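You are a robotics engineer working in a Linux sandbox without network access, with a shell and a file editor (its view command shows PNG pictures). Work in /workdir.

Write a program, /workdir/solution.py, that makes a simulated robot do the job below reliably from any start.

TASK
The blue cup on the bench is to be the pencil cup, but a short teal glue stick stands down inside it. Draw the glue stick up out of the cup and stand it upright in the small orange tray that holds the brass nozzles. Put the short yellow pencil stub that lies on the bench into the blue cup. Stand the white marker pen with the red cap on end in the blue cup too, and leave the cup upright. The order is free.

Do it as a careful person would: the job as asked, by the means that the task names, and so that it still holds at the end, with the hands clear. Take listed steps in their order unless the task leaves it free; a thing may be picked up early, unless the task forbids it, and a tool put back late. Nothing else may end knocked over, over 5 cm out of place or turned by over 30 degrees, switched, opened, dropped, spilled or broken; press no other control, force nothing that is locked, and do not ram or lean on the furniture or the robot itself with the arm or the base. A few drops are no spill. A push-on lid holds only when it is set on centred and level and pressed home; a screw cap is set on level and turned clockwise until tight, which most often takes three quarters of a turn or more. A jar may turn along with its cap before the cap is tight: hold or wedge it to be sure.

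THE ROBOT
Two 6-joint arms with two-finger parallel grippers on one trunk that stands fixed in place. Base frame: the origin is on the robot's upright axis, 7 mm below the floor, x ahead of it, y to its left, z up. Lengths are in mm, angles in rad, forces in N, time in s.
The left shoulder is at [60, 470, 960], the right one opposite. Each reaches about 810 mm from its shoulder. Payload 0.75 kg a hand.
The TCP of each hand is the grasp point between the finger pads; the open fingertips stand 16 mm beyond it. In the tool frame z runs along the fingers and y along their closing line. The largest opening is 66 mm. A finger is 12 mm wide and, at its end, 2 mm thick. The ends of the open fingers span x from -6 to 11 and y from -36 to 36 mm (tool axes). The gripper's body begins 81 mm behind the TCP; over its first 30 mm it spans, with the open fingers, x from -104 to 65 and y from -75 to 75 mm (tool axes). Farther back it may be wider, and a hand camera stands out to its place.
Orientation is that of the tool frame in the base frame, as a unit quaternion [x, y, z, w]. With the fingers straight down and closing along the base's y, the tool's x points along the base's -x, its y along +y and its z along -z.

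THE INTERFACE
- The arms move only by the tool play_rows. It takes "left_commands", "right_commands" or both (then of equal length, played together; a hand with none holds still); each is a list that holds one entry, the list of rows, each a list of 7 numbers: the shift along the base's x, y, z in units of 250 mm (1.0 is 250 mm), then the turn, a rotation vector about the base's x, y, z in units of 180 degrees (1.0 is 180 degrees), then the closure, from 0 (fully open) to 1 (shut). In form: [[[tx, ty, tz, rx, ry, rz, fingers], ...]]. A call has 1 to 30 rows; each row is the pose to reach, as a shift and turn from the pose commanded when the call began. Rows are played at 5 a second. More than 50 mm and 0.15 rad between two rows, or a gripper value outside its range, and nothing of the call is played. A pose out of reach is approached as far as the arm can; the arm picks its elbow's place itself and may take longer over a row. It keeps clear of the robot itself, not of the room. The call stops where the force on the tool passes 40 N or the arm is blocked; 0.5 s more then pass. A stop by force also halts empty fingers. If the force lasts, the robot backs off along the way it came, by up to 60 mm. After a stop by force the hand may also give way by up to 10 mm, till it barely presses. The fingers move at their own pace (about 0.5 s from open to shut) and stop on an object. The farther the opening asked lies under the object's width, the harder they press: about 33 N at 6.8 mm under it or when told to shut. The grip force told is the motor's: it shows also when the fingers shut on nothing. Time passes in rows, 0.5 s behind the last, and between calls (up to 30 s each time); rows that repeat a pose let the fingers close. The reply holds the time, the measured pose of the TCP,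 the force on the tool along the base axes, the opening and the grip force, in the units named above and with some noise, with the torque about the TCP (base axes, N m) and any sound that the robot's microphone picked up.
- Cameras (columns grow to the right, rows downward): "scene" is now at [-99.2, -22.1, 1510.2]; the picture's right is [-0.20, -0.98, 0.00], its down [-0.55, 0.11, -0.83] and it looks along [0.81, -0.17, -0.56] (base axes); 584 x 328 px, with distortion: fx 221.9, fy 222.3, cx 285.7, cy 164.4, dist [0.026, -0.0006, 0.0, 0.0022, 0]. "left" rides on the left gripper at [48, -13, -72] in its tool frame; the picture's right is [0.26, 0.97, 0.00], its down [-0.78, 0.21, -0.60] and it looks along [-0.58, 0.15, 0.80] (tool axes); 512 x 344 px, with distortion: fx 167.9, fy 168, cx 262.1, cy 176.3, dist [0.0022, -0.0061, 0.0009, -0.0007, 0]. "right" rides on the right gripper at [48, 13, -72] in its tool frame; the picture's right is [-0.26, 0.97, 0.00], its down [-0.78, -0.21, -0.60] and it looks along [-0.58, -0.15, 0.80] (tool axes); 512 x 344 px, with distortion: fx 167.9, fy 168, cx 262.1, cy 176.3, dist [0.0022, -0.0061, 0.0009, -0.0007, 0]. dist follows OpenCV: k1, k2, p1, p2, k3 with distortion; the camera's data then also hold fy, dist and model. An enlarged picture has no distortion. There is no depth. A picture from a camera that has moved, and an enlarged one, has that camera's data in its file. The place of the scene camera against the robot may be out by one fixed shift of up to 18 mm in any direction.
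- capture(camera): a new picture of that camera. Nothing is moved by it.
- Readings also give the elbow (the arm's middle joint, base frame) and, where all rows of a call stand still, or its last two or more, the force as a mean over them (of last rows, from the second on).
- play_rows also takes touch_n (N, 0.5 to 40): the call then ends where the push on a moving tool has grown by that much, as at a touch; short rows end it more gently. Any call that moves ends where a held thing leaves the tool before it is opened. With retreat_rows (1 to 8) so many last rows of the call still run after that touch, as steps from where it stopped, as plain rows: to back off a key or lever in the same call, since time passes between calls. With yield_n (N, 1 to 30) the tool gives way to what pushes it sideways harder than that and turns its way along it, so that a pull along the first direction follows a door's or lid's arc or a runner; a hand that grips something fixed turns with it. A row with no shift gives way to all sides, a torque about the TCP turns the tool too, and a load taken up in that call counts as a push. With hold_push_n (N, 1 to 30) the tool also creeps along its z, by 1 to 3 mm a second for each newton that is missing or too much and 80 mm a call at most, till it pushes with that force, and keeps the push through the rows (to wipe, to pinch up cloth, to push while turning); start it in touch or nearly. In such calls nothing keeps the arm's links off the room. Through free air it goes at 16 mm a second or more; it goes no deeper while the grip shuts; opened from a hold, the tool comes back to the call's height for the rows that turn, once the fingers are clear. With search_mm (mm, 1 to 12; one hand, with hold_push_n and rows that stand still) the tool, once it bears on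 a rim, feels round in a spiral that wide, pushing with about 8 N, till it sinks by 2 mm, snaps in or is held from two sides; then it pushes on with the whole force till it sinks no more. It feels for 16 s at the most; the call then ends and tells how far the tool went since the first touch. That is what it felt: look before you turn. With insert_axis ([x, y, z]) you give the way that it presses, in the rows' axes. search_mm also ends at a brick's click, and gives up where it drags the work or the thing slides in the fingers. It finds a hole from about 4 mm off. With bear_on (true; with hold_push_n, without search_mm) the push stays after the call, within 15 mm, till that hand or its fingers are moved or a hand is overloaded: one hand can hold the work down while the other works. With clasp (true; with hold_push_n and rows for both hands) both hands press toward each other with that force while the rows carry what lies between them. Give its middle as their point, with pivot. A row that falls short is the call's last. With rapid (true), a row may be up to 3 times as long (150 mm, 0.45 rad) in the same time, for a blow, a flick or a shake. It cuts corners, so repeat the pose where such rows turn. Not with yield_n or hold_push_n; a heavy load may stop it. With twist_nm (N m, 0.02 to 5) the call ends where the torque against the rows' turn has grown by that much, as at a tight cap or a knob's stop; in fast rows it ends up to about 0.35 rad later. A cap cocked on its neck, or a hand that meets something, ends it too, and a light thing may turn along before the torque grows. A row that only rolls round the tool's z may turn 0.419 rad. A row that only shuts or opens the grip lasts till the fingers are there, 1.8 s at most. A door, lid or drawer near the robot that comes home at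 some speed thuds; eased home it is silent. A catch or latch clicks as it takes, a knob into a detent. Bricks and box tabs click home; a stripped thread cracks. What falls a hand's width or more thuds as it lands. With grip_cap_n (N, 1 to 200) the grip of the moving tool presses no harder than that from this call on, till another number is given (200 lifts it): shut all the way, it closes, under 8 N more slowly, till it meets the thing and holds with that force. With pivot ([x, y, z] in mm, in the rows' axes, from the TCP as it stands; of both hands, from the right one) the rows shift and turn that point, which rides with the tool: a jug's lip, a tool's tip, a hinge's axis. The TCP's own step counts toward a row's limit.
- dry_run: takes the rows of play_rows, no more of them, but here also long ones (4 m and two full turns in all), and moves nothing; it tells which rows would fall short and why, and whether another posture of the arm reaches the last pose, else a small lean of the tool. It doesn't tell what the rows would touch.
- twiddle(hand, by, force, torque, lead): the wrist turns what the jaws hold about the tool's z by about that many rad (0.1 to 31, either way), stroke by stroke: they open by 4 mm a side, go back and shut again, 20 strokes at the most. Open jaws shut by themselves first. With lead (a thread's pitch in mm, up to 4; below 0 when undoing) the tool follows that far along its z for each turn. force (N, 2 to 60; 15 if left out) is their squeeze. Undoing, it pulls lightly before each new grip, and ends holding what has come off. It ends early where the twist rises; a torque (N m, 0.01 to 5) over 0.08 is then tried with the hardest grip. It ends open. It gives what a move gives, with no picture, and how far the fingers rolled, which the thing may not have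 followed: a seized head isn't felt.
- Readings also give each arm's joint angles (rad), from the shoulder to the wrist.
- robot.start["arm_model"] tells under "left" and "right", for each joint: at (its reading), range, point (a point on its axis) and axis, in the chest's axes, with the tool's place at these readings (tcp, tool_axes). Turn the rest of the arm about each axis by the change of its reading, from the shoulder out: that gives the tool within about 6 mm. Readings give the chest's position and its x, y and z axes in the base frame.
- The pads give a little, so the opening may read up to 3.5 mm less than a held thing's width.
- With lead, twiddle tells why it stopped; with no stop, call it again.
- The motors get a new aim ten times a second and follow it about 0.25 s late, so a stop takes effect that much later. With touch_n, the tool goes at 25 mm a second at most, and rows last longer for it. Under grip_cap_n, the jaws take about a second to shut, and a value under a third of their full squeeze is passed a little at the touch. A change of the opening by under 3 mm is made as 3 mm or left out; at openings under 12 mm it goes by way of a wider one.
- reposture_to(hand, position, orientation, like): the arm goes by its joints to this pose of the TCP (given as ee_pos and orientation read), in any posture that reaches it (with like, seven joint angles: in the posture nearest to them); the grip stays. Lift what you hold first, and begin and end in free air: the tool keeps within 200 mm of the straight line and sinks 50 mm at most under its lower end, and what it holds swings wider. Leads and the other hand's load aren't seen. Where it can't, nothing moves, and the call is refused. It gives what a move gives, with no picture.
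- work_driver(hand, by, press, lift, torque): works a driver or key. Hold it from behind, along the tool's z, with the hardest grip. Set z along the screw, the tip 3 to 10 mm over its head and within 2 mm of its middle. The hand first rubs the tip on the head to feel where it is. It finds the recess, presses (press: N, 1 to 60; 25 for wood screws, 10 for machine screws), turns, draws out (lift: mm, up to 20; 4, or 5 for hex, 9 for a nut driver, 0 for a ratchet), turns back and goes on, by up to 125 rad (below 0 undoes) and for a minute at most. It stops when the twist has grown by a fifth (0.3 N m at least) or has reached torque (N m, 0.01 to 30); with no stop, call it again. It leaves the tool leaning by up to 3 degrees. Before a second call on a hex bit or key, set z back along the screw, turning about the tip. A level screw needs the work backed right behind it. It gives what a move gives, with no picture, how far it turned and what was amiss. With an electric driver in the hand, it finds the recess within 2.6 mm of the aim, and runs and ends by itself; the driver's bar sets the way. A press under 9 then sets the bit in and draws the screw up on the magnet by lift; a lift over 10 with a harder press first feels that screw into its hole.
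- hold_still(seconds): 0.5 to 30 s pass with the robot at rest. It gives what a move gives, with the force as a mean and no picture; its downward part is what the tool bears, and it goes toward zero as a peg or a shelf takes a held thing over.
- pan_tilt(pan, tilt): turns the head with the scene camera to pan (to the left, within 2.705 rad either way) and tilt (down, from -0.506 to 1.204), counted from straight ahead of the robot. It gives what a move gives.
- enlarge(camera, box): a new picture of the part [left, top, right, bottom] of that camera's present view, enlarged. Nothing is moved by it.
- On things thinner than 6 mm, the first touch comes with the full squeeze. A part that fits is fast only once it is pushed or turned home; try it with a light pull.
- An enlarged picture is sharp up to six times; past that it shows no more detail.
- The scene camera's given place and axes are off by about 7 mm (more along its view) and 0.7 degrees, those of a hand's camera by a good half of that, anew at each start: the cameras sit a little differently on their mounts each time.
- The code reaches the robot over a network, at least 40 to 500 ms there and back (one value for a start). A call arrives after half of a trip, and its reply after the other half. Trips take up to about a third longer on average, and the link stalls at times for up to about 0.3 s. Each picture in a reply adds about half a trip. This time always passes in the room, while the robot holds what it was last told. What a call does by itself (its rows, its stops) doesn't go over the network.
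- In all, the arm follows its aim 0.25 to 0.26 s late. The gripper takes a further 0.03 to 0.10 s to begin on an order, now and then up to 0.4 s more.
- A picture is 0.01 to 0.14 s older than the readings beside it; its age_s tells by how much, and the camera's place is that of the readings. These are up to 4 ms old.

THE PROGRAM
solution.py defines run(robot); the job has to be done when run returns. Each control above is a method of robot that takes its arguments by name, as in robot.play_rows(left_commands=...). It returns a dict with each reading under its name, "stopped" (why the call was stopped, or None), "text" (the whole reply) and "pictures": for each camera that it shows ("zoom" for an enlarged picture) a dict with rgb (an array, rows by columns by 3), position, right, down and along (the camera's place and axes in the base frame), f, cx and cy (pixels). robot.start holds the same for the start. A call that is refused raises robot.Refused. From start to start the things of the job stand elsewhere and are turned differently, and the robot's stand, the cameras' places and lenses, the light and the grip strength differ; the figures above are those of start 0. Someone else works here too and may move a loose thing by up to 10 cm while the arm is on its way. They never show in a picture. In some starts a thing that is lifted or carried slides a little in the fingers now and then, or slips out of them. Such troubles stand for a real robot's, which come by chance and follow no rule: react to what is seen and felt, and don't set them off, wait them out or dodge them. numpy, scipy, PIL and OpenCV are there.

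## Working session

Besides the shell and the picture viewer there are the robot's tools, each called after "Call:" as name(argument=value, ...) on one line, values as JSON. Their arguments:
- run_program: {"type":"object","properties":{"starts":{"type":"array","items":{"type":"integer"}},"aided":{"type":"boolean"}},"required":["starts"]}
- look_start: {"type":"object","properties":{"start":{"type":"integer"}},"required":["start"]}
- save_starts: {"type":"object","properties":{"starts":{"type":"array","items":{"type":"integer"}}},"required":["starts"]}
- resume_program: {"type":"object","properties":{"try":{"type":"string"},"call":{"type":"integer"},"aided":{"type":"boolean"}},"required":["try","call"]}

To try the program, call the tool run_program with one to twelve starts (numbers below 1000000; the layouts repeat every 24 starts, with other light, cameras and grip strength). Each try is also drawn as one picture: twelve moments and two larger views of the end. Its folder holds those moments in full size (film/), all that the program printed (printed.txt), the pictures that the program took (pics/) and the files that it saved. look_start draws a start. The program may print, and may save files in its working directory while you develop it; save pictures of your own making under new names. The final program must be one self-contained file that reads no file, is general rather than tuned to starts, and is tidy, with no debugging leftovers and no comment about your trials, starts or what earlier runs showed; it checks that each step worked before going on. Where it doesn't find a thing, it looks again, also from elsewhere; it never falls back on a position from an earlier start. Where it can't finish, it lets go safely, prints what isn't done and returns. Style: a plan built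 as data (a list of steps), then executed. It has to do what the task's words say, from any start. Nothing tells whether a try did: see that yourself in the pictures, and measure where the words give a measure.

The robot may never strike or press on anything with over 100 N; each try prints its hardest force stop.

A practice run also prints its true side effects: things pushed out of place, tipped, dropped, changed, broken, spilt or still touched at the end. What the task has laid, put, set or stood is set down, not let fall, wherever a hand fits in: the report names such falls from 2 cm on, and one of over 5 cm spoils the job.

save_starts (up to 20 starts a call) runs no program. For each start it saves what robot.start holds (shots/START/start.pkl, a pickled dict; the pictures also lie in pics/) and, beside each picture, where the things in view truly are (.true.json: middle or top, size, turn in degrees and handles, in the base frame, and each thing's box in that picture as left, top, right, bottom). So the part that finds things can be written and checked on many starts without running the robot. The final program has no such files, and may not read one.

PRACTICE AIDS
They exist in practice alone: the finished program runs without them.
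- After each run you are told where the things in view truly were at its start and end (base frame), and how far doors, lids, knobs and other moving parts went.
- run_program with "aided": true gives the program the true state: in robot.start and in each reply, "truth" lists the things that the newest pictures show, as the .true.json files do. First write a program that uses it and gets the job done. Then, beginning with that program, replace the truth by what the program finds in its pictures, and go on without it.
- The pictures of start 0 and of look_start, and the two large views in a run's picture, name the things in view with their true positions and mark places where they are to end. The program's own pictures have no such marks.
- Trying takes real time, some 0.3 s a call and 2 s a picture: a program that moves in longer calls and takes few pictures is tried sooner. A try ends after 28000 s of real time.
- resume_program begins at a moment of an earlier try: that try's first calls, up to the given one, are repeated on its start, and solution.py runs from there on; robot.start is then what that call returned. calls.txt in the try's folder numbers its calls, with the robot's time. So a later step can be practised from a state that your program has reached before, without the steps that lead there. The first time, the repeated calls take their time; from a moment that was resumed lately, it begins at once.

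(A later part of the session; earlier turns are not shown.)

```bash
cd /workdir && cat parts/a_geometry.py parts/b_things.py parts/c_vision.py
```

```text
"""Move the glue stick from the blue cup to the orange tray, then put the pencil stub and the marker into the cup.

One Kalman filter holds the places of the things together with the errors of the cameras and arms. Each picture
updates it by fitting the known outlines of the things and of the fingertips. Lengths are in mm, angles in rad.
"""
from contextlib import suppress
from copy import deepcopy
from dataclasses import dataclass
from functools import partial
from itertools import product
from typing import Callable

import cv2
import numpy as np
from scipy.spatial.transform import Rotation

SIDES = ("left", "right")
UP = np.array([0.0, 0.0, 1.0])


class Trouble(Exception):
    """A step did not go as it should."""


class Missing(Trouble):
    """A thing can't be found."""


# ---------------------------------------------------------------------------------------------------- geometry

def norm(v):
    return np.linalg.norm(v, axis=-1)


def unit(v):
    return v / norm(v)[..., None]


def turn(rotvec):
    return Rotation.from_rotvec(rotvec).as_matrix()


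def turn_y(angle):
    return turn(np.multiply.outer(angle, [0.0, 1.0, 0.0]))


def turn_z(angle):
    return turn(np.multiply.outer(angle, UP))


def rotvec_of(axes):
    return Rotation.from_matrix(axes).as_rotvec()


def frame(axes=np.eye(3), origin=(0.0, 0.0, 0.0)):
    """One or many 4 x 4 poses."""
    axes, origin = np.asarray(axes), np.asarray(origin)
    pose = np.zeros(np.broadcast_shapes(axes.shape[:-2], origin.shape[:-1]) + (4, 4))
    pose[..., :3, :3], pose[..., :3, 3], pose[..., 3, 3] = axes, origin, 1.0
    return pose


def shift(by):
    return frame(origin=by)


def twist(six):
    return frame(turn(six[3:]), six[:3])


def inv(pose):
    return np.linalg.inv(pose)


def apply(pose, points):
    """Points (n x 3) carried by one or many poses."""
    return points @ np.swapaxes(pose[..., :3, :3], -1, -2) + pose[..., None, :3, 3]


def between(start, end, shares):
    """Poses on the straight way from one pose to another."""
    rotvec = rotvec_of(end[:3, :3] @ start[:3, :3].T)
    return frame(turn(np.outer(shares, rotvec)) @ start[:3, :3],
                 start[:3, 3] + np.outer(shares, end[:3, 3] - start[:3, 3]))


def backed(tool, by):
    return tool @ shift(-by * UP)


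def raised(pose, by):
    return shift(by * UP) @ pose


def shortfall(value, wanted, scale):
    return (np.maximum(wanted - value, 0) / scale) ** 2


def tilt_of(pose):
    """The angle between a pose's z axis and straight up."""
    return np.arccos(np.clip(pose[2, 2], -1, 1))


def lies(pose):
    return abs(pose[2, 2]) < 0.2


class Chain:
    """Kinematics of one arm. Its joints: waist, shoulder, elbow, forearm roll, wrist pitch, wrist roll."""

    def __init__(self, start, side):
        model = start["arm_model"][side]
        points = np.array(model["point"])
        upper = points[3] - points[1]
        self.sign = np.sign(model["axis"][0][2])
        self.range = np.array(model["range"])[[0, 1, 3, 4, 5, 6]]
        self.shoulder = points[1] + start["chest position"]
        self.upper, self.fore, self.hand = norm(upper), norm(points[5] - points[3]), norm(model["tcp"] - points[5])
        self.crook = np.arctan2(upper @ turn_z(self.sign * model["at"][0])[:, 0], upper[2]) - model["at"][1]

    def elbow(self, q):
        return self.shoulder + self.upper * (turn_z(self.sign * q[..., 0]) @ turn_y(q[..., 1] + self.crook))[..., 2]

    def forward(self, q):
        fore = turn_z(self.sign * q[..., 0]) @ turn_y(q[..., 1] + q[..., 2])
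        tool = fore @ turn_z(self.sign * q[..., 3]) @ turn_y(q[..., 4]) @ turn_z(self.sign * q[..., 5])
        return frame(tool, self.elbow(q) + self.fore * fore[..., 2] + self.hand * tool[..., 2])

    def inverse(self, pose):
        """Joint angles with the elbow up. A pose out of reach gives a straight elbow."""
        wrist = pose[..., :3, 3] - self.hand * pose[..., :3, 2] - self.shoulder
        span = norm(wrist)
        bearing = np.arctan2(wrist[..., 1], wrist[..., 0])
        bend = np.arccos(np.clip((span ** 2 - self.upper ** 2 - self.fore ** 2) / (2 * self.upper * self.fore), -1, 1))
        lean = (np.arccos(wrist[..., 2] / span)
                - np.arctan2(self.fore * np.sin(bend), self.upper + self.fore * np.cos(bend)))
        rest = np.swapaxes(turn_z(bearing) @ turn_y(lean + bend), -1, -2) @ pose[..., :3, :3]
        return np.stack([self.sign * bearing, lean - self.crook, bend + self.crook,
                         self.sign * np.arctan2(rest[..., 1, 2], rest[..., 0, 2]),
                         np.arccos(np.clip(rest[..., 2, 2], -1, 1)),
                         self.sign * np.arctan2(rest[..., 2, 1], -rest[..., 2, 0])], axis=-1)


# ------------------------------------------------------------------------------------------------------ shapes

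def lathe(profile, sides=36):
    """Corners of a round body from its (radius, height) pairs."""
    angles = np.arange(sides) * 2 * np.pi / sides
    return np.array([[r * np.cos(a), r * np.sin(a), z] for r, z in profile for a in angles])


def slab(half_x, half_y, corner, levels, steps=5):
    """Corners of a box with rounded upright edges from its (inset, height) pairs."""
    return np.array([[sx * (half_x - corner + (corner - inset) * np.cos(a)),
                      sy * (half_y - corner + (corner - inset) * np.sin(a)), z]
                     for (inset, z), sx, sy, a in product(levels, (-1, 1), (-1, 1), np.linspace(0, np.pi / 2, steps))])


def block(*spans):
    """Points along the edges of a box."""
    points = np.array(list(product(*(np.linspace(*span, int(np.ptp(span) / 13) + 2) for span in spans))))
    return points[(points[..., None] == spans).sum(axis=(1, 2)) >= 2]


def outside(*gaps):
    """Signed distance to a box, from the signed gaps along its axes."""
    gaps = np.stack(gaps, axis=-1)
    return norm(np.maximum(gaps, 0)) + np.minimum(gaps.max(axis=-1), 0)


def spins(count, whole=2 * np.pi):
    return frame(turn_z(np.arange(count) * whole / count))


def disc(radius, spacing):
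    """Level grid points round the origin."""
    marks = np.arange(-int(radius / spacing), int(radius / spacing) + 1) * spacing
    points = np.array(list(product(marks, marks, [0.0])))
    return points[norm(points) <= radius]


@dataclass(eq=False, repr=False)
class Thing:
    """A thing in its own frame: the origin is in the middle of its foot and z runs along its length."""
    name: str
    hull: np.ndarray
    bands: tuple    # (height up to which it holds, colour), from the foot on

    def __post_init__(self):
        self.half_x, self.half_y, self.length = self.hull.max(axis=0)

    def colours(self, heights):
        tops, names = zip(*self.bands)
        return np.array(names)[np.searchsorted(tops[:-1], heights)]

    def spine(self, pose, count=2):
        """Points along its axis, from foot to head."""
        return apply(pose, np.outer(np.linspace(0, self.length, count), UP))


@dataclass(eq=False, repr=False)
class Rod(Thing):
    grips: tuple        # how far below its upper end the fingertips may take it, best first
    end_costs: tuple    # for standing it on its foot and, if that is allowed, on its head

    @property
    def round(self):
        return self.half_x > 0.9 * self.half_y

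    def ends(self):
        """Its frames with the origin in an end that it may stand on."""
        return np.array([frame(), frame(np.diag([1, -1, -1]), self.length * UP)])[:len(self.end_costs)]

    def postures(self):
        lying = spins(32) @ frame(turn_y(np.pi / 2), self.half_x * UP)
        return np.concatenate([lying, [frame()]]) if self.length < 5 * 2 * self.half_x else lying

    def distance(self, p):
        return outside(norm(p[..., :2]) - self.half_y, np.abs(p[..., 2] - self.length / 2) - self.length / 2)


class Cup(Thing):
    floor = 9.0

    def postures(self):
        return spins(1)

    def room(self, p):
        """How far points lie inside the wall, seen from above."""
        return 30.5 + 5.0 * np.clip(p[..., 2] / self.length, 0, 1) - norm(p[..., :2])

    def distance(self, p):
        return outside(np.abs(self.room(p) + 1.4) - 1.4, p[..., 2] - self.length)


class Tray(Thing):
    floor = 3.0

    def postures(self):
        return spins(16, np.pi)

    def room(self, p):
        """How far points lie inside the wall, seen from above."""
        return -outside(np.abs(p[..., 0]) - 45.5, np.abs(p[..., 1]) - 35.5)

    def distance(self, p):
        return outside(np.abs(self.room(p) + 2.2) - 2.2, p[..., 2] - self.length)


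CUP = Cup("cup", lathe([(33.2, 0), (38.2, 74.2), (37.6, 75)], 48), ((75, "blue"),))
TRAY = Tray("tray", slab(50, 39.8, 6, [(3, 0), (2, 1), (0, 24.5), (0.5, 25)]), ((25, "orange"),))
GLUE = Rod("glue stick", lathe([(11.5, 0), (12.3, 1), (12.3, 93), (11.6, 95.5), (9.5, 97), (5, 97.5)]),
           ((59, "white"), (97, "teal")), grips=(27, 22), end_costs=(0,))
PENCIL = Rod("pencil stub", slab(3.3, 6.5, 1.5, [(0, 0), (0, 62)], 2), ((62, "yellow"),),
             grips=(10,), end_costs=(0, 0))
MARKER = Rod("marker pen", lathe([(7.4, 0), (8.3, 1), (9, 130.5), (6.5, 135)], 24),
             ((8, "red"), (86, "white"), (135, "red")), grips=(42, 28, 14), end_costs=(0, 3))
VESSELS = (CUP, TRAY)
PRESS_RADIUS = 55.0

FULL_OPENING = 66.0
PAD_WIDTH = 14.0
TIP = np.array([3.9, 0.0, 16.0])    # the middle between the fingertips, in the tool frame


def finger_wedge(sign, opening):
    """Corners of the last 41 mm of a finger, in the tool frame."""
    sections = [(5.05, -0.2, 16), (5.05, 0.6, 16), (19.0, 3.6, -25), (13.75, 17.6, -25)]
    return np.array([[TIP[0] + way * half, sign * (opening / 2 + y), z] for half, y, z in sections for way in (-1, 1)])


def hand_parts(side, opening):
    """Points on the convex parts of a hand, in the tool frame."""
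    camera_side = -1 if side == "left" else 1
    parts = [block((-27, 33), (-75, 75), (-81, -108)), block((-32, 32), (-32, 32), (-108, -225)),
             block((-110, -30), (-24, 24), (-98, -160)),
             block((40, 65), (camera_side, 27 * camera_side), (-68, -95))]
    for sign in (-1, 1):
        wedge = finger_wedge(sign, opening)
        parts.append(np.concatenate([wedge[:4] + share * (wedge[4:] - wedge[:4]) for share in np.linspace(0, 1.4, 10)]))
        parts.append(block((-23, 31), (sign * (opening / 2 + 4), sign * (opening / 2 + 26)), (-38, -81)))
    return parts


# ---------------------------------------------------------------------------------------------------- pictures

def sample(image, pixels):
    """An image's values at an n x m grid of pixel places."""
    pixels = pixels.astype(np.float32)
    return cv2.remap(image, pixels[..., 0], pixels[..., 1], cv2.INTER_LINEAR, borderMode=cv2.BORDER_REPLICATE)


def ramp(value, zero, one):
    return np.clip((value - zero) / (one - zero), 0, 1)


@dataclass
class Outline:
    """Points along the silhouette of a body."""
    points: np.ndarray     # in the body's frame
    pixels: np.ndarray
    normals: np.ndarray    # outward, in the picture
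    scales: np.ndarray     # pixels a millimetre
    colours: np.ndarray    # the name of the colour that lies inside

    def __len__(self):
        return len(self.points)

    def only(self, keep):
        return Outline(self.points[keep], self.pixels[keep], self.normals[keep], self.scales[keep], self.colours[keep])


class Lens:
    """The pinhole model of a picture."""

    def __init__(self, picture):
        self.focal = np.array([picture["f"], picture.get("fy", picture["f"])])
        self.centre = np.array([picture["cx"], picture["cy"]]) - 0.5
        self.size = np.array(picture["rgb"].shape[1::-1])
        axes = np.array([picture["right"], picture["down"], picture["along"]]).T
        self.told_pose = frame(Rotation.from_matrix(axes).as_matrix(), picture["position"])

    def project(self, points):
        return points[..., :2] / np.maximum(points[..., 2:], 1.0) * self.focal + self.centre

    def ray(self, pixel):
        return np.append((pixel - self.centre) / self.focal, 1.0)

    def contains(self, pixels):
        return ((pixels > 4) & (pixels < self.size - 5)).all(axis=-1)

    def cover(self, bodies, margin):
        """A mask of the convex bodies, given by their points in the camera's frame."""
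        mask = np.zeros(self.size[::-1], np.uint8)
        for points in bodies:
            points = points[points[:, 2] > 12]
            if len(points) > 2:
                corners = cv2.convexHull(np.clip(self.project(points), -2e4, 2e4).astype(np.int32))
                cv2.fillConvexPoly(mask, corners, 1)
                cv2.polylines(mask, [corners], True, 1, int(2 * margin) + 1)
        return mask

    def outline(self, pose, thing, count=60):
        """The silhouette of a convex thing whose pose in the camera's frame is given."""
        pixels = self.project(apply(pose, thing.hull))
        first = cv2.convexHull(pixels.astype(np.float32), returnPoints=False)[:, 0]
        second = np.roll(first, -1)
        sides = pixels[second] - pixels[first]
        ends = np.cumsum(norm(sides))
        marks = (np.arange(count) + 0.5) * ends[-1] / count
        side = np.searchsorted(ends, marks)
        back = ((ends[side] - marks) / norm(sides[side]))[:, None]
        points = thing.hull[first[side]] * back + thing.hull[second[side]] * (1 - back)
        seen = apply(pose, points)
        line = Outline(points, self.project(seen), unit(sides[side, ::-1] * [1, -1]),
                       self.focal[0] / np.maximum(seen[:, 2], 1.0), thing.colours(points[:, 2]))
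        return line.only(self.contains(line.pixels) & (seen[:, 2] > 25))


class View(Lens):
    """A picture without distortion. Its colours are judged against the bench's wood, which takes the light out."""

    def __init__(self, camera, picture):
        super().__init__(picture)
        self.camera = camera
        self.rgb = np.ascontiguousarray(picture["rgb"], np.uint8)
        if picture.get("dist") is not None:
            matrix = np.array([[self.focal[0], 0, self.centre[0]], [0, self.focal[1], self.centre[1]], [0, 0, 1]])
            self.rgb = cv2.undistort(self.rgb, matrix, np.array(picture["dist"], float))
        self.robot = self.vessel_edges = self.contrast = self.maps = None

    def develop(self, robot, things):
        """Work out the colour maps, given masks of where the robot and the known things are."""
        image = cv2.GaussianBlur(self.rgb.astype(np.float32), (0, 0), 0.9)
        hue, saturation, value = cv2.split(cv2.cvtColor(image, cv2.COLOR_RGB2HSV))
        wooden = (hue > 15) & (hue < 65) & (saturation > 0.2) & (saturation < 0.7) & (value > 45) & (value < 250)
        wooden &= (robot | things) == 0
        if wooden.sum() < 300:
            wooden = value >= np.median(value)
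        wood = np.median(image[wooden & (value >= np.median(value[wooden]))], axis=0)
        relative = np.log((image + 5) / (wood + 5))
        light = relative[..., 1]
        warm, cool = relative[..., 0] - light, relative[..., 2] - light
        maps = dict(blue=(0.55 * ramp(warm, -0.05, -0.18) + 0.45 * ramp(warm, -0.25, -0.5)) * ramp(cool, -0.15, 0.0),
                    orange=ramp(warm, 0.12, 0.34) * ramp(cool, 0.4, 0.2),
                    yellow=(ramp(cool + 3 * warm, -0.12, -0.45) * ramp(cool - warm, 0.2, 0.05)
                            * (0.45 * ramp(light, -2.2, -1.6) + 0.55 * ramp(light, -1.1, -0.6))),
                    red=ramp(warm, 0.2, 0.5) * ramp(cool, -0.35, -0.1),
                    white=(ramp(cool - np.minimum(warm, 0), 0.06, 0.2) * ramp(np.abs(warm + 0.1), 0.5, 0.3)
                           * ramp(light, -1.9, -1.3)),
                    green=ramp(warm + np.abs(cool), -0.05, -0.2) * ramp(cool, 0.45, 0.3) * ramp(light, 0.2, -0.05),
                    brass=-(warm + cool))
        maps["teal"] = maps["blue"] * ramp(cool + 0.3 * warm, 0.6, 0.15)
        self.robot, self.wood = robot, wood
        self.maps = {name: likeness.astype(np.float32) for name, likeness in maps.items()}
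        tint = (image - 0.8 * (image @ unit(wood))[..., None] * unit(wood)) * (200 / norm(wood))
        self.contrast = np.dstack([tint, 14 * relative[..., 0], 20 * cool])

    def open_at(self, pixels):
        return self.contains(pixels) & (sample(self.robot, pixels[:, None])[:, 0] == 0)

    def like(self, line, pixels):
        """How well an n x m grid of pixels has the colours of an outline's n points."""
        values = np.zeros(pixels.shape[:2], np.float32)
        for colour in np.unique(line.colours):
            rows = line.colours == colour
            values[rows] = sample(self.maps[colour], pixels[rows])
        return values

    def best_slide(self, thing, line, reach):
        """The slide within reach that best puts an outline round its colours, and its score up to 1."""
        depth = np.maximum(np.clip(0.45 * thing.half_x, 2, 4) * line.scales, 1.2)[:, None]
        steps = int(min(reach / np.median(depth) * 2, 14))
        slides = np.array(list(product(range(-steps, steps + 1), repeat=2))) * reach / max(steps, 1)
        sides = [(line.pixels + way * depth * line.normals)[:, None] + slides for way in (-1, 1)]
        inner, outer = (self.like(line, side) for side in sides)
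        step = norm(sample(self.contrast, sides[0]) - sample(self.contrast, sides[1]))
        scores = inner - outer + 0.6 * np.minimum(inner, outer) * ramp(step, 4, 16)
        if isinstance(thing, Rod):
            scores *= 1 - 0.5 * sample(self.vessel_edges, line.pixels[:, None] + slides)
        scores = scores.mean(axis=0)
        best = np.argmax(scores - 0.08 * (norm(slides) / max(reach, 1)) ** 2)
        return slides[best], scores[best]

    def edges(self, line, reach, leniency):
        """Where an outline's colours end along its normals: the pixels, and which of them were found.

        With leniency a strong edge counts whatever its colours; a vessel's wall mirrors the bench.
        """
        offsets = np.arange(-np.ceil(reach) - 3, np.ceil(reach) + 3.25, 0.5)
        grid = line.pixels[:, None] + offsets[:, None] * line.normals[:, None]
        contrast, like = sample(self.contrast, grid), self.like(line, grid)
        offsets = offsets[6:-6]
        step = norm(contrast[:, 8:-4] - contrast[:, 4:-8]) + 12 * (like[:, 4:-8] - like[:, 8:-4])
        inner = np.maximum(like[:, :-12], like[:, 3:-9])
        ending = np.maximum(ramp(inner - like[:, 12:], 0.08, 0.45), np.maximum(0.3 * inner, leniency))
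        score = (step * ending * np.exp(-0.5 * (offsets / reach) ** 2))[:, 1:-1]
        score *= (step[:, 1:-1] >= step[:, :-2]) & (step[:, 1:-1] > step[:, 2:])
        rows, peak = np.arange(len(line)), score.argmax(axis=1) + 1
        before, top, after = (step[rows, peak + k] for k in (-1, 0, 1))
        offset = offsets[peak] + np.clip(0.25 * (before - after) / np.minimum(before - 2 * top + after, -1e-6), -1, 1)
        return line.pixels + offset[:, None] * line.normals, score.max(axis=1) > 2.0
```

```bash
cd /workdir && cat parts/d_world.py
```

```text
# --------------------------------------------------------------------------------------------- what is believed

SCENE_ERROR = (12, 12, 14, 0.01, 0.01, 0.008)
MOUNT_ERROR = (0.7, 0.7, 1.2, 0.004, 0.004, 0.004)    # what is left once the fingers have been seen
JOINT_ERROR = (0.02, 0.01, 0.012, 0.05, 0.04, 0.045)
ROOT_ERROR = (5, 4, 4)
FLEX_ERROR = np.array([1.8, 1.8, 1.8, 0.006, 0.006, 0.006])    # the part that changes with the posture
RESTING = np.array([15, 15, 0.2, 0.003, 0.003, 0.2])
STANDING = np.array([3, 3, 0.5, 0.015, 0.015, 0.01])
LEANING = np.array([3, 3, 1.5, 0.08, 0.08, 0.3])
CREEP = np.array([0.5, 0.5, 0, 0, 0, 0.006])
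GRIPPED = np.array([3, 0.8, 3, 0.025, 0.08, 0.025])
SLIDING = np.array([3, 0.3, 3, 0.012, 0.06, 0.012])


class Belief:
    """A Gaussian over named blocks of small corrections."""

    def __init__(self):
        self.slots, self.mean, self.cov = {}, np.zeros(0), np.zeros((0, 0))

    def reset(self, name, spread):
        if name not in self.slots:
            self.slots[name] = len(self.mean) + np.arange(len(spread))
            self.mean, self.cov = np.pad(self.mean, (0, len(spread))), np.pad(self.cov, (0, len(spread)))
        self.loosen(name, spread, keep=0.0)

    def loosen(self, name, spread, keep=1.0):
        slot = self.slots[name]
        self.mean[slot] *= keep
        self.cov[slot] *= keep
        self.cov[:, slot] *= keep
        self.cov[slot, slot] += np.square(spread)

    def tie(self, name, function):
        """Let the first entries of a block err along with a function of the whole state."""
        mixing = np.eye(len(self.mean))
        slopes = (np.array([function(self.mean + nudge) for nudge in 1e-5 * mixing]) - function(self.mean)).T * 1e5
        mixing[self.slots[name][:len(slopes)]] += slopes
        self.cov = mixing @ self.cov @ mixing.T

    def of(self, name, mean=None):
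        return (self.mean if mean is None else mean)[self.slots[name]]


@dataclass
class Berth:
    """Where a thing is: pose = parent @ shift(anchor) @ correction @ rest."""
    parent: object    # "bench", a vessel, or the side of the hand that holds it
    anchor: np.ndarray
    rest: np.ndarray
    clutter: np.ndarray    # points, in its own frame, where small parts were seen in it


@dataclass
class Fit:
    mean: np.ndarray
    cov: np.ndarray
    strain: float    # how unlikely the change is, as a squared Mahalanobis distance
    shown: dict      # for each thing, the share of its outline that should show
    matched: dict    # ... and the share of that which was found

    def shows(self, thing):
        return self.shown.get(thing, 0) > 0.15

    def confirms(self, thing):
        return self.shows(thing) and self.matched[thing] > 0.55

    def refutes(self, thing):
        return self.shown.get(thing, 0) > 0.25 and self.matched[thing] < 0.4

    def merit(self):
        return sum(self.shown[thing] * (self.matched[thing] - 0.5) for thing in self.shown) - self.strain / 200


class World:
    """The believed places of the bench, the things, the hands and the cameras."""

    def __init__(self, start):
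        self.chains = {side: Chain(start, side) for side in SIDES}
        self.joints, self.openings, self.berths = {}, {}, {}
        self.read(start)
        self.joints_at_look = dict(self.joints)
        self.mounts = {side: inv(self.chains[side].forward(self.joints[side])) @ Lens(start["pictures"][side]).told_pose
                       for side in SIDES}
        self.level = None    # the bench's height, once it is known
        self.press = None    # the middle of the tall green press, once it is known
        self.belief = Belief()
        self.belief.reset("scene", SCENE_ERROR)
        self.belief.reset("bench", [30])
        for side in SIDES:
            for name, spread in dict(mount=MOUNT_ERROR, joints=JOINT_ERROR, root=ROOT_ERROR, flex=FLEX_ERROR).items():
                self.belief.reset((side, name), spread)

    def read(self, reply):
        for side in SIDES:
            pose = frame(Rotation.from_quat(reply[side + "_orientation"]).as_matrix(), reply[side + "_ee_pos"])
            self.joints[side] = self.chains[side].inverse(pose)
            self.openings[side] = reply[side + "_grip_width"]

    def bench(self, mean=None):
        return (self.level or 0.0) + self.belief.of("bench", mean)[0]

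    def snapshot(self):
        return dict(self.berths), deepcopy(self.belief)

    def restore(self, snapshot):
        self.berths, self.belief = snapshot

    def tool(self, side, joints=None, mean=None):
        """Where the tool truly is when the joints read so."""
        root, offsets, flex = (self.belief.of((side, name), mean) for name in ("root", "joints", "flex"))
        joints = self.joints[side] if joints is None else joints
        return shift(root) @ self.chains[side].forward(joints + offsets) @ twist(flex)

    def joints_for(self, side, pose):
        """What the joints have to read for the tool to be truly there."""
        root, offsets, flex = (self.belief.of((side, name)) for name in ("root", "joints", "flex"))
        return self.chains[side].inverse(shift(-root) @ pose @ inv(twist(flex))) - offsets

    def eye(self, camera, lens, mean=None):
        if camera == "scene":
            return lens.told_pose @ twist(self.belief.of("scene", mean))
        return self.tool(camera, mean=mean) @ self.mounts[camera] @ twist(self.belief.of((camera, "mount"), mean))

    def parent_pose(self, parent, mean=None):
        if parent in VESSELS:
            return self.pose(parent, mean)
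        return self.tool(parent, mean=mean) if parent in SIDES else shift(self.bench(mean) * UP)

    def put(self, thing, pose, spread, source, side=None, pivot=0.0):
        """Believe a thing to be at a pose, and its turn to be unsure about the point at the height pivot.

        source gives, for a state, the frame against which the pose is known; the thing shares that frame's error.
        """
        parent = side or self.ground_under(thing, pose)
        local = inv(self.parent_pose(parent)) @ pose
        anchor = local[:3, 3] + pivot * local[:3, 2]
        self.berths[thing] = Berth(parent, anchor, shift(-anchor) @ local, np.zeros((0, 3)))
        self.belief.reset(thing.name, spread)
        known = inv(source(mean=None)) @ pose
        self.belief.tie(thing.name, lambda mean: (inv(self.parent_pose(parent, mean)) @ source(mean=mean) @ known)[:2, 3])

    def grasped(self, rod, side):
        """The closing fingers have centred a rod between them and turned it square to their closing line."""
        tool = self.tool(side)
        local = inv(tool) @ self.pose(rod)
        pivot = (TIP - local[:3, 3]) @ local[:3, 2]
        middle = (local[:3, 3] + pivot * local[:3, 2]) * [1, 0, 1]
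        along, across = unit(local[:3, 2] * [1, 0, 1]), np.array([0, np.copysign(1, local[1, 1]), 0])
        axes = np.stack([np.cross(across, along), across, along], axis=1)
        self.put(rod, tool @ frame(axes, middle - pivot * along), GRIPPED, partial(self.tool, side), side, pivot)

    def contents(self, vessel):
        return [thing for thing, berth in self.berths.items() if berth.parent is vessel]

    def forget(self, thing):
        """Drop a thing, and what is in it, from the belief."""
        for other in (*self.contents(thing), thing):
            self.berths.pop(other, None)

    def doubt(self):
        """Give up some certainty about the arms and the head, so that a wrong belief can mend."""
        self.belief.loosen("scene", 0.15 * np.array(SCENE_ERROR))
        self.belief.loosen("bench", [2])
        for side in SIDES:
            self.belief.loosen((side, "joints"), 0.5 * np.array(JOINT_ERROR), keep=0.87)

    def pose(self, thing, mean=None):
        berth = self.berths[thing]
        correction = twist(self.belief.of(thing.name, mean))
        return self.parent_pose(berth.parent, mean) @ shift(berth.anchor) @ correction @ berth.rest

    def held_by(self, side):
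        return next((thing for thing, berth in self.berths.items() if berth.parent == side), None)

    def vessel_of(self, thing):
        parent = self.berths[thing].parent
        return parent if parent in VESSELS else None

    def ground_under(self, thing, pose):
        """The vessel in which a thing's lower end is at a pose, or else the bench."""
        for vessel in VESSELS:
            if vessel in self.berths and thing not in VESSELS:
                low = min(thing.spine(inv(self.pose(vessel)) @ pose), key=lambda end: end[2])
                if vessel.room(low) > 0 and low[2] < vessel.length - 5:
                    return vessel
        return "bench"

    def within_reach(self, point):
        return any(150 < norm(point - chain.shoulder) < 850 for chain in self.chains.values())

    def distance(self, points, but=(), mean=None):
        """How far points are from the nearest known thing."""
        flat = points.reshape(-1, 3)
        gaps = [thing.distance(apply(inv(self.pose(thing, mean)), flat)) for thing in self.berths if thing not in but]
        return np.min(gaps + [np.full(len(flat), 1e3)], axis=0).reshape(points.shape[:-1])

    def robot_parts(self, side):
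        """The convex parts of a hand and its forearm, in the base frame."""
        tool, chain = self.tool(side), self.chains[side]
        cube = block(*[(-24, 24)] * 3)
        forearm = np.concatenate([cube + chain.elbow(self.joints[side]), cube + tool[:3, 3] - chain.hand * tool[:3, 2]])
        return [forearm] + [apply(tool, part) for part in hand_parts(side, self.openings[side])]

    def view(self, camera, picture):
        """Make a picture ready for use, and allow for what may have changed since the last one."""
        view = View(camera, picture)
        if camera in SIDES:
            self.joints[camera] = self.chains[camera].inverse(view.told_pose @ inv(self.mounts[camera]))
        for side in SIDES:
            moved = norm(self.joints[side] - self.joints_at_look[side])
            if moved > 0.008:
                keep = 0.96 * np.exp(-moved)
                self.belief.loosen((side, "flex"), FLEX_ERROR * np.sqrt(1 - keep ** 2), keep)
                self.joints_at_look[side] = self.joints[side]
                for thing, berth in self.berths.items():
                    self.belief.loosen(thing.name, SLIDING if berth.parent == side else CREEP)
        to_camera = inv(self.eye(camera, view))
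        parts = [part for side in SIDES for part in self.robot_parts(side)[-4 * (side == camera):]]
        margin = view.focal[0] * (0.007 if camera == "scene" else 0.025)
        bodies = {thing: apply(to_camera @ self.pose(thing), thing.hull) for thing in self.berths}
        view.develop(view.cover([apply(to_camera, part) for part in parts], margin), view.cover(bodies.values(), margin))
        vessels = view.cover([bodies[vessel] for vessel in VESSELS if vessel in bodies], 0)
        view.vessel_edges = cv2.morphologyEx(vessels, cv2.MORPH_GRADIENT, np.ones((11, 11), np.uint8))
        return view

    def in_sight(self, view, points, but=(), mean=None):
        """Which points (base frame) the picture shows, past the robot and the things."""
        eye = self.eye(view.camera, view, mean)
        local = apply(inv(eye), points)
        shares = np.minimum(np.arange(1.5, 170, 3.0) / norm(local)[:, None], 1)
        if self.held_by(view.camera) not in (None, *but):
            shares = np.c_[shares, np.maximum(1 - shares[:, 20::2], shares[:, :1])]
        rays = points[:, None] + shares[..., None] * (eye[:3, 3] - points)[:, None]
        blocked = (self.distance(rays, but, mean) < 0.5).any(axis=1)
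        return view.open_at(view.project(local)) & (local[:, 2] > 25) & ~blocked

    def outline(self, view, thing, pose, count, mean=None):
        """The part of a thing's outline that should show at a pose. Deep in the cup, white is lost in the dark."""
        line = view.outline(inv(self.eye(view.camera, view, mean)) @ pose, thing, count)
        if CUP in self.berths:
            inside = apply(inv(self.pose(CUP, mean)) @ pose, line.points)
            line = line.only((line.colours != "white") | (CUP.room(inside) < 0) | (inside[:, 2] > 44))
        return line.only(self.in_sight(view, apply(pose, line.points), [thing], mean)) if len(line) else line

    def fit(self, view, things):
        """The belief that best explains the outlines of these things in a picture. Nothing is changed by it."""
        queue = [Track(self, view, thing) for thing in sorted(things, key=lambda thing: -thing.half_y)]
        prior, mean, cov, tracks = inv(self.belief.cov), self.belief.mean, self.belief.cov, []

        def improve(looseness):
            information, pull = prior.copy(), prior @ (self.belief.mean - mean)
            for track in tracks:
                slopes, misses, weights = track.measure(mean, looseness)
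                information[np.ix_(track.slot, track.slot)] += slopes.T @ (slopes * weights[:, None])
                pull[track.slot] += slopes.T @ (misses * weights)
            return mean + np.linalg.solve(information, pull), inv(information)

        for newcomer in queue:
            if newcomer.begin(mean, cov):
                tracks.append(newcomer)
                for looseness in (5.0, 3.5):
                    mean, cov = improve(looseness)
        for looseness in (2.2, 1.5, 1.0, 1.0):
            mean, cov = improve(looseness)
        change = mean - self.belief.mean
        return Fit(mean, (cov + cov.T) / 2, change @ prior @ change,
                   {track.thing: track.shown for track in tracks}, {track.thing: track.matched for track in tracks})

    def accept(self, fit):
        self.belief.mean, self.belief.cov = fit.mean, fit.cov

    def observe(self, view):
        """Learn from a picture. Things that aren't where they should be are left out of it."""
        things = list(self.berths)
        first = fit = self.fit(view, things)
        things = [thing for thing in things if thing in fit.shown]
        while things and (fit.strain > 45 or any(fit.matched[thing] < 0.5 for thing in things)):
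            trials = [(self.fit(view, [other for other in things if other is not thing]), thing) for thing in things]
            fit, odd = max(trials, key=lambda trial: trial[0].merit())
            things.remove(odd)
        self.accept(fit)
        for thing in first.shown:
            if thing not in fit.shown:
                fit.shown[thing], fit.matched[thing] = first.shown[thing], 0.0
        return fit


class Track:
    """One outline that is being fitted in one picture."""
    COUNT = 60

    def __init__(self, world, view, thing):
        self.world, self.view, self.thing = world, view, thing
        blocks = [thing.name, (world.vessel_of(thing) or thing).name, "bench", "scene"]
        blocks += [(side, name) for side in SIDES if side in (view.camera, world.berths[thing].parent)
                   for name in ("mount", "joints", "root", "flex")]
        self.slot = np.unique(np.concatenate([world.belief.slots[name] for name in blocks]))
        self.rates, self.slide = None, np.zeros(2)
        self.shown = self.matched = 0.0

    def pose(self, mean):
        """The thing's pose in the camera's frame."""
        return inv(self.world.eye(self.view.camera, self.view, mean)) @ self.world.pose(self.thing, mean)

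    def outline(self, mean):
        return self.world.outline(self.view, self.thing, self.world.pose(self.thing, mean), self.COUNT, mean)

    def slopes(self, line, mean):
        """How the outline's points move along their normals with each unknown."""
        points = apply(self.pose(mean), line.points)
        moves = (self.view.project(points + 1e-4 * apply(self.rates, line.points)) - self.view.project(points)) * 1e4
        return (moves * line.normals).sum(axis=-1).T

    def begin(self, mean, cov):
        """Find roughly where the outline lies; False if too little of it is in view."""
        line = self.outline(mean)
        if len(line) < 6 or np.median(line.scales) * self.thing.half_y < 2.5:
            return False
        self.rates = (np.array([self.pose(mean + nudge) for nudge in 1e-5 * np.eye(len(mean))[self.slot]])
                      - self.pose(mean)) * 1e5
        slopes = self.slopes(line, mean)
        spread = np.sqrt(np.einsum("ij,jk,ik->i", slopes, cov[np.ix_(self.slot, self.slot)], slopes).max())
        self.slide = self.view.best_slide(self.thing, line, 3 * spread)[0]
        return True

    def measure(self, mean, looseness):
        """Slopes, misses and weights of the edges that are found near the outline."""
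        line = self.outline(mean)
        self.shown, self.matched = len(line) / self.COUNT, 0.0
        if not len(line):
            return np.zeros((0, len(self.slot))), np.zeros(0), np.zeros(0)
        noise = 0.45 + 0.35 * line.scales
        expected, line.pixels = line.pixels, line.pixels + self.slide
        hits, found = self.view.edges(line, 1 + 2.2 * looseness * np.median(noise), 0.15 * (self.thing in VESSELS))
        found &= self.view.open_at(hits)
        oddness = ((hits - line.pixels) * line.normals).sum(axis=1) / (noise * looseness)
        self.slide = np.zeros(2)
        self.matched = np.mean(found & (np.abs(oddness) < 2))
        weights = 0.2 * found / noise ** 2 / (1 + oddness ** 2)
        return self.slopes(line, mean), ((hits - expected) * line.normals).sum(axis=1), weights
```

```bash
cd /workdir && cat parts/f_eyes.py parts/g_grasp.py
```

```text
# ----------------------------------------------------------------------------------------------------- finding

def poses_in(vessel, rod):
    """Ways in which a rod may rest in a vessel, in the vessel's frame: upright, or tipped against the wall."""
    feet = disc(60, 5) + vessel.floor * UP
    feet = shift(feet[vessel.room(feet) > rod.half_x])
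    leans = np.arange(0, 1.5, 0.04)
    tipped = (feet[::2, None] @ spins(20)).reshape(-1, 1, 4, 4) @ frame(turn_y(leans), np.outer(np.sin(leans), rod.half_x * UP))
    touching = vessel.distance(rod.spine(tipped, 16)[:, :, 1:]).min(axis=-1) < rod.half_x
    return feet, tipped[np.arange(len(tipped)), touching.argmax(axis=1)]


class Eyes:
    """Takes the pictures and finds the things in them."""

    def __init__(self, robot, world):
        self.robot, self.world = robot, world
        self.lenses = {camera: Lens(picture) for camera, picture in robot.start["pictures"].items()}

    def wide(self, camera):
        picture = self.robot.capture(camera=camera)["pictures"][camera]
        self.lenses[camera] = Lens(picture)
        return self.world.view(camera, picture)

    def close(self, camera, points):
        """A picture that is enlarged round some points."""
        lens = self.lenses[camera]
        shares = np.clip(lens.project(apply(inv(self.world.eye(camera, lens)), points)) / lens.size, 0, 1)
        width = min(np.ptp(shares, axis=0).max() + (0.1 if camera == "scene" else 0.3), 0.95)
        corner = np.clip((shares.min(axis=0) + shares.max(axis=0) - width) / 2, 0, 1 - width)
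        box = (np.array([corner, corner + width]) * lens.size).astype(int).ravel().tolist()
        return self.world.view(camera, self.robot.enlarge(camera=camera, box=box)["pictures"]["zoom"])

    def close_on(self, camera, *things):
        points = [apply(self.world.pose(thing), thing.hull) for thing in things]
        if camera in SIDES:
            points.append(apply(self.world.tool(camera), TIP[None]))
        return self.close(camera, np.concatenate(points))

    def support(self, view, thing, pose, reach=0.0):
        """How much of a thing's outline a picture bears out near a pose, and the slide in pixels for that."""
        line = self.world.outline(view, thing, pose, 40)
        if len(line) < 5:
            return 0.0, np.zeros(2)
        slide, score = view.best_slide(thing, line, reach * np.median(line.scales))
        return (score - 0.15) * len(line) / 40, slide

    def on_bench(self, view, thing, levels):
        """The best (score, pose) for each patch of the thing's colour, best first."""
        eye = self.world.eye(view.camera, view)
        (start, _), (end, colour) = ((0, None), *thing.bands)[-2:]
        mask = (view.maps[colour] > 0.6) & (view.robot == 0)
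        _, _, stats, centres = cv2.connectedComponentsWithStats(mask.astype(np.uint8))

        def resting(pixel, level, posture):
            middle = apply(posture, (start + end) / 2 * UP[None])[0]
            ray = eye[:3, :3] @ view.ray(pixel)
            depth = (level + middle[2] - eye[2, 3]) / min(ray[2], -1e-3)
            return shift(eye[:3, 3] + depth * ray - middle) @ posture, depth

        found = []
        for area, centre in zip(stats[1:, cv2.CC_STAT_AREA], centres[1:]):
            trials = []
            for level, posture in product(levels, thing.postures()) if area > 5 else ():
                pose, depth = resting(centre, level, posture)
                size = area * (depth / view.focal[0]) ** 2 / (2 * thing.half_y * max(end - start, 2 * thing.half_x))
                if 0.12 < size < 3 and self.world.within_reach(pose[:3, 3]):
                    score, slide = self.support(view, thing, pose, reach=16)
                    trials.append((score, resting(centre + slide, level, posture)[0]))
            found += sorted(trials, key=lambda trial: -trial[0])[:1]
        return sorted(found, key=lambda trial: -trial[0])

    def best_of(self, views, thing, poses):
        """The pose that the pictures bear out best. In a close call it is the more central one."""
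        middles = thing.spine(poses, 3)[:, 1]
        scores = [sum(self.support(view, thing, pose)[0] for view in views) for pose in poses]
        return poses[np.argmax(scores - 0.002 * norm(middles - middles.mean(axis=0)))]

    def adopt(self, views, thing, pose, spread=RESTING, source=None, side=None, pivot=None):
        """Believe a thing to be near a pose if one of the pictures bears that out well and none speaks against it."""
        world, before = self.world, self.world.snapshot()
        source = source or partial(world.eye, views[0].camera, views[0])
        world.forget(thing)
        world.put(thing, pose, spread, source, side, thing.length / 2 if pivot is None else pivot)
        proven = refuted = False
        for view in views:
            fit = world.fit(view, [thing])
            refuted |= fit.refutes(thing) or fit.strain > 25
            if fit.confirms(thing):
                proven |= thing in VESSELS or fit.matched[thing] > 0.72
                world.accept(fit)
        if refuted or not proven:
            world.restore(before)
        return proven and not refuted

    def gauge_mount(self, side, shots):
        """Find how a hand's camera sits on its mount from the dark fingertips in some (picture, opening) pairs."""
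        to_camera, scores = inv(self.world.mounts[side]), 0
        slides = np.array(list(product(*[np.arange(-7, 7.1, 0.5)] * 2, np.arange(-16, 16.1, 1))))
        for (picture, opening), sign in product(shots, (-1, 1)):
            view = View(side, picture)
            shade = np.sqrt(cv2.GaussianBlur(view.rgb.mean(axis=2, dtype=np.float32), (0, 0), 0.7))
            line = view.outline(to_camera, Thing("finger", finger_wedge(sign, opening), ((16, "black"),)), 120)
            line = line.only(line.points[:, 2] > -12)
            pixels = view.project(apply(to_camera, line.points)[:, None] - slides)
            inner, outer = (sample(shade, pixels + way * line.normals[:, None]) for way in (-1, 1))
            scores = scores + np.sqrt(np.maximum(outer - inner, 0)).mean(axis=0)
        self.world.belief.mean[self.world.belief.slots[side, "mount"][:3]] = slides[np.argmax(scores)]

    def spot_press(self):
        """The widest green patch on the bench is the foot of the press."""
        world, view = self.world, self.wide("scene")
        eye = world.eye("scene", view)
        known = view.cover([apply(inv(eye) @ world.pose(thing), thing.hull) for thing in world.berths], 2)
        widths = cv2.distanceTransform(((view.maps["green"] > 0.5) & (known == 0)).astype(np.uint8), cv2.DIST_L2, 5)
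        if widths.max() > 4:
            ray = eye[:3, :3] @ view.ray(np.median(np.argwhere(widths > 0.85 * widths.max()), axis=0)[::-1])
            world.press = eye[:3, 3] + ray * (world.bench() + 10 - eye[2, 3]) / ray[2]

    def gauge_bench(self):
        """Find the cup with the head's camera; its size in the picture tells the height of the bench."""
        world = self.world
        levels = world.chains["left"].shoulder[2] + np.arange(-330, 90, 30)
        for _, rough in self.on_bench(self.wide("scene"), CUP, levels)[:4]:
            view = self.close("scene", apply(rough, CUP.hull))
            for score, pose in self.on_bench(view, CUP, np.arange(levels[0], levels[-1], 10))[:1]:
                world.level = pose[2, 3]
                if score > 0.35 and self.adopt([view], CUP, pose):
                    return True
                world.level = None
        return False

    def seek_on_bench(self, camera, thing):
        world, levels = self.world, [self.world.bench()]
        known = [world.pose(other)[:3, 3] for other, berth in world.berths.items() if berth.parent == "bench"]
        for around in known[:1] * (camera == "scene") + [None]:
            survey = self.wide(camera) if around is None else self.close(camera, around + disc(330, 110))
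            for score, rough in self.on_bench(survey, thing, levels)[:3]:
                if score > 0.25:
                    view = self.close(camera, apply(rough, thing.hull))
                    if any(score > 0.42 and self.adopt([view], thing, pose)
                           for score, pose in self.on_bench(view, thing, levels)[:1]):
                        return True
        return False

    def seek_in(self, views, rod, vessel):
        place = partial(self.world.pose, vessel)
        return any(self.adopt(views, rod, self.best_of(views, rod, place() @ poses), spread, place)
                   for poses, spread in zip(poses_in(vessel, rod), (STANDING, LEANING)))

    def seek_in_vessels(self, camera, rod):
        for vessel in VESSELS:
            if vessel in self.world.berths:
                view = self.close(camera, apply(self.world.pose(vessel), lathe([(50, 0), (50, rod.length)], 8)))
                if self.world.observe(view).confirms(vessel) and self.seek_in([view], rod, vessel):
                    return True
        return False

    def seek(self, camera, thing):
        """Look for a thing where it should be, then on the bench and in the vessels."""
        world, searches = self.world, [self.seek_on_bench] + [self.seek_in_vessels] * (thing not in VESSELS)
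        if world.level is None:
            return self.gauge_bench() and self.seek(camera, thing)
        if thing in world.berths:
            view = self.close_on(camera, thing)
            if world.observe(view).confirms(thing):
                if thing is TRAY:
                    self.note_nozzles(view)
                return True
            if world.vessel_of(thing):
                searches.reverse()
        world.forget(thing)
        return any(search(camera, thing) for search in searches)

    def seek_in_hand(self, views, rod, side):
        """Find a held rod that has slid or turned between the fingers."""
        tool = self.world.tool(side)
        slips = [twist(np.array([x, 0, z, 0, angle, 0])) for x, z, angle in
                 product(np.arange(-15, 16, 5), np.arange(-15, 16, 5), np.arange(-0.7, 0.71, 0.1))]
        pose = self.best_of(views, rod, tool @ slips @ inv(tool) @ self.world.pose(rod))
        return self.adopt(views, rod, pose, GRIPPED, partial(self.world.tool, side), side, (inv(pose) @ tool)[2, 3])

    def note_nozzles(self, view):
        """Mark where brass shows on the tray's floor."""
        world, berth = self.world, self.world.berths[TRAY]
        cells = disc(60, 1.5) + (TRAY.floor + 5) * UP
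        cells = cells[TRAY.room(cells) > 3]
        points = apply(world.pose(TRAY), cells)
        eye = world.eye(view.camera, view)
        rays = unit(cells - apply(inv(world.pose(TRAY)), eye[None, :3, 3]))
        seen = world.in_sight(view, points) & (TRAY.room(cells - 5 * rays / rays[:, 2:]) > 3)
        if seen.sum() > 400:
            brass = sample(view.maps["brass"], view.project(apply(inv(eye), points[seen]))[:, None])[:, 0]
            berth.clutter = np.concatenate([berth.clutter, cells[seen][brass > np.median(brass) + 0.33]])

    def watch(self, side, *things, arrived=False):
        """Look with the head and with a hand. Trouble if one of the things is not where it was.

        What the head can't vouch for after a journey may have been shifted meanwhile.
        """
        world, views = self.world, [self.close_on("scene", *things)]
        overview = world.observe(views[0])
        if arrived:
            target = world.vessel_of(things[0]) or things[0]
            if not overview.confirms(target):
                world.belief.loosen(target.name, RESTING)
        views.insert(0, self.wide(side) if arrived else self.close_on(side, *things))
        fit = world.observe(views[0])
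        for thing in things:
            if fit.confirms(thing) or not fit.refutes(thing) and (overview.confirms(thing) or not (
                    arrived or fit.shows(thing) or overview.refutes(thing))):
                continue
            vessel = world.vessel_of(thing)
            if not (thing is world.held_by(side) and self.seek_in_hand(views, thing, side)
                    or vessel and fit.confirms(vessel) and self.seek_in(views, thing, vessel)):
                raise Trouble(f"the {thing.name} is not where it was")
        if TRAY in things:
            self.note_nozzles(views[0])
        return views


# ---------------------------------------------------------------------------------------------------- grasping

RELEASE_PLAY = 8.0    # how much wider than a rod the fingers open to let it go
WORST_COST = 60.0     # of a grasp or a release that is still tried


def standing(world, rod, vessel, leans=(0.0,)):
    """Rings of poses on the roomiest spot of a vessel's floor, in the vessel's frame, and their costs."""
    feet = disc(60, 1.0) + vessel.floor * UP
    feet = feet[vessel.room(feet) > rod.half_y]
    others = [rod] + [thing for thing in world.berths if thing not in world.contents(vessel)]
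    contents = world.distance(rod.spine(world.pose(vessel) @ shift(feet), 24), others).min(axis=1)
    clutter = norm(feet[:, None, :2] - world.berths[vessel].clutter[:, :2]).min(axis=1, initial=1e3) - 2
    room = np.min([vessel.room(feet), contents, clutter], axis=0)
    ring = shift(feet[np.argmax(room - 0.03 * norm(feet))]) @ spins(36)
    return [(40 * abs(lean), ring @ frame(turn_y(lean), rod.half_x * abs(lean) * UP)) for lean in leans]


def leaning(world, rod, vessel):
    """Rings of poses with the head just short of a cup's wall, which leave room for the marker, and their costs."""
    rings = []
    for (lean, cost), gap in product(((0.3, 0), (0.42, 1), (0.18, 5), (0.06, 10)), (0, 4, 8)):
        head = np.array([rod.length * np.sin(lean), 0, vessel.floor + rod.length * np.cos(lean)])
        foot = [vessel.room(head) - rod.half_x - 5, 0, vessel.floor + rod.half_x * np.sin(lean) + gap]
        rings.append((cost + gap, spins(36) @ frame(turn_y(lean), foot)))
    return rings


def awkwardness(arm, tools):
    """A cost of tool poses for a stretched elbow, a straight wrist, joints near their stops and the press."""
    q = arm.world.joints_for(arm.side, tools)
    margins = np.minimum(q - arm.chain.range[:, 0], arm.chain.range[:, 1] - q)
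    return (shortfall(q[:, 2], 1.05, 0.2) + shortfall(q[:, 2], 0.6, 0.02) + shortfall(q[:, 4], 0.65, 0.12)
            + shortfall(margins, 0.3, 0.05).sum(axis=1) + 0.25 * q[:, 3] ** 2 + 0.05 * q[:, 5] ** 2
            + shortfall(arm.gap_to_press(q), 45, 8))


def eased(arm, tool, pivot, freedom):
    """A tool pose, tilted about a point by up to freedom where that is easier for the arm."""
    tilts = disc(1, 0.125)
    tools = shift(pivot) @ frame(turn(freedom * tilts)) @ shift(-pivot) @ tool
    return tools[np.argmin(awkwardness(arm, tools) + 4 * norm(tilts))]


def lookout(arm, tool, thing):
    """An easy pose near a tool pose from which the hand's camera has a thing in view."""
    world = arm.world
    sways, tilts = (np.array(part) for part in zip(*product(disc(1, 1 / 3), repeat=2)))
    tools = frame(turn(0.45 * tilts) @ tool[:3, :3], tool[:3, 3] + 75 * sways)
    middle = apply(inv(tools @ world.mounts[arm.side]), thing.spine(world.pose(thing), 3)[1:2])[:, 0]
    off_centre = shortfall(unit(middle)[:, 2], np.cos(0.6), 0.03)
    return tools[np.argmin(awkwardness(arm, tools) + off_centre + 2 * norm(sways) + 3 * norm(tilts))]


def crowding(arm, tools, opening, rod):
    """A cost of tool poses at which the hand comes near the bench or a thing other than the rod."""
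    world, points = arm.world, arm.body(opening)
    swept, back = apply(tools, points), TIP[2] - points[:, 2]
    near_things = shortfall(world.distance(swept, [rod]) / np.interp(back, [0, 50, 100], [5, 7, 22]), 1, 0.16)
    near_bench = shortfall(swept[:, back > 45, 2] - world.bench(), 27, 4)
    return near_things.max(axis=1) + near_bench.max(axis=1)


def best_release(arm, rod, hold, vessel, rings):
    """The cost and the pose of the best spot for a rod's end, given the tool's pose in that end's frame."""
    best = np.inf, None
    for base, spots in rings:
        if base < best[0]:
            tools = arm.world.pose(vessel) @ spots @ hold
            costs = base + (awkwardness(arm, tools) + awkwardness(arm, raised(tools, 30))) / 2
            few = np.argsort(costs)[:9]
            gaps = arm.world.distance(rod.spine(arm.world.pose(vessel) @ spots[few], 12), [rod, vessel]).min(axis=1)
            costs = (costs[few] + crowding(arm, tools[few], 2 * rod.half_y + RELEASE_PLAY, rod)
                     + shortfall(gaps, rod.half_y, 0.7))
            best = min(best, (costs.min(), spots[few[costs.argmin()]]), key=lambda release: release[0])
    return best


@dataclass
class Grasp:
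    cost: float
    arm: Arm = None
    hold: np.ndarray = None    # the tool's pose in the rod's frame
    span: float = 0.0          # the opening at which the fingers meet the rod
    opening: float = 0.0

    def crowding(self, rod):
        tool = self.arm.world.pose(rod) @ self.hold
        return crowding(self.arm, np.array([backed(tool, by) for by in (0, 20, 40, 60)]), self.opening, rod).max()


def holds(rod, lying, slant, flip, grip, span):
    """Tool poses all round a rod, in the frame of the end that will go down, with their costs.

    The fingers point at that end by the angle slant; on a lying rod their tips come down to the bench.
    """
    if lying:
        widest = min(0.55, 1.3 * rod.half_x / span) if rod.round else 0.2
        angles = np.linspace(-widest, widest, 11)
        depths = (rod.half_x - rod.half_y * np.abs(np.sin(angles))) / np.cos(angles) - 5 * np.sin(slant)
        costs = 6 * (angles / widest) ** 2 + 6 * (angles / widest) ** 4
    else:
        angles = np.linspace(0, 2 * np.pi, 24 if rod.round else 2, endpoint=False)
        depths, costs = np.full(len(angles), 7.0), np.zeros(len(angles))
    tips = np.outer(depths, [1, 0, 0]) + (rod.length - grip) * UP
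    poses = frame(turn_z(angles)) @ frame(turn_y(np.pi / 2 + slant) @ turn_z(flip), tips) @ shift(-TIP)
    return poses, costs + 6 * (flip > 0) + shortfall(grip, rod.grips[0], 11) + shortfall(slant, 0.7, 0.2)


def best_grasp(arms, world, rod, vessel, rings):
    """The grasp that is easiest both to take where the rod is and to let go of on one of the spots.

    A lying rod that is hard to get at is taken askew, and the closing fingers swing it round.
    """
    pose, best = world.pose(rod), Grasp(WORST_COST)
    lying = lies(pose)
    skews = (0, -0.4, 0.4, -0.8, 0.8) if lying else (0,)
    for skew, arm, (end, base), grip in product(skews, arms, zip(rod.ends(), rod.end_costs), rod.grips):
        pivot = shift((rod.length - grip) * UP)
        swung = end @ pivot @ frame(turn([skew, 0, 0])) @ inv(pivot)
        span = (2 * rod.half_y + PAD_WIDTH * abs(np.sin(skew))) / np.cos(skew)
        if skew:
            gap = world.distance(rod.spine(pose @ swung, 16), [rod]).min()
            base += 8 + 12 * abs(skew) + shortfall(gap, rod.half_y + 4, 1)
        for slant, flip in product(np.radians(np.arange(10, 76, 5)), (0, np.pi)) if base < best.cost else ():
            poses, costs = holds(rod, lying, slant, flip, grip, span)
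            tools = pose @ swung @ poses
            costs += base + (awkwardness(arm, tools) + awkwardness(arm, raised(tools, 25 if lying else 70))) / 2
            for index in np.argsort(costs)[:3]:
                if costs[index] < best.cost:
                    cost = costs[index] + best_release(arm, rod, poses[index], vessel, rings)[0]
                    for play, tightness in ((22, 0), (12, 2.5)):
                        grasp = Grasp(cost + tightness, arm, swung @ poses[index], span, span + play)
                        grasp.cost += grasp.crowding(rod)
                        best = min(best, grasp, key=lambda option: option.cost)
    if best.arm is None:
        raise Trouble(f"no hand gets at the {rod.name}")
    return best
```

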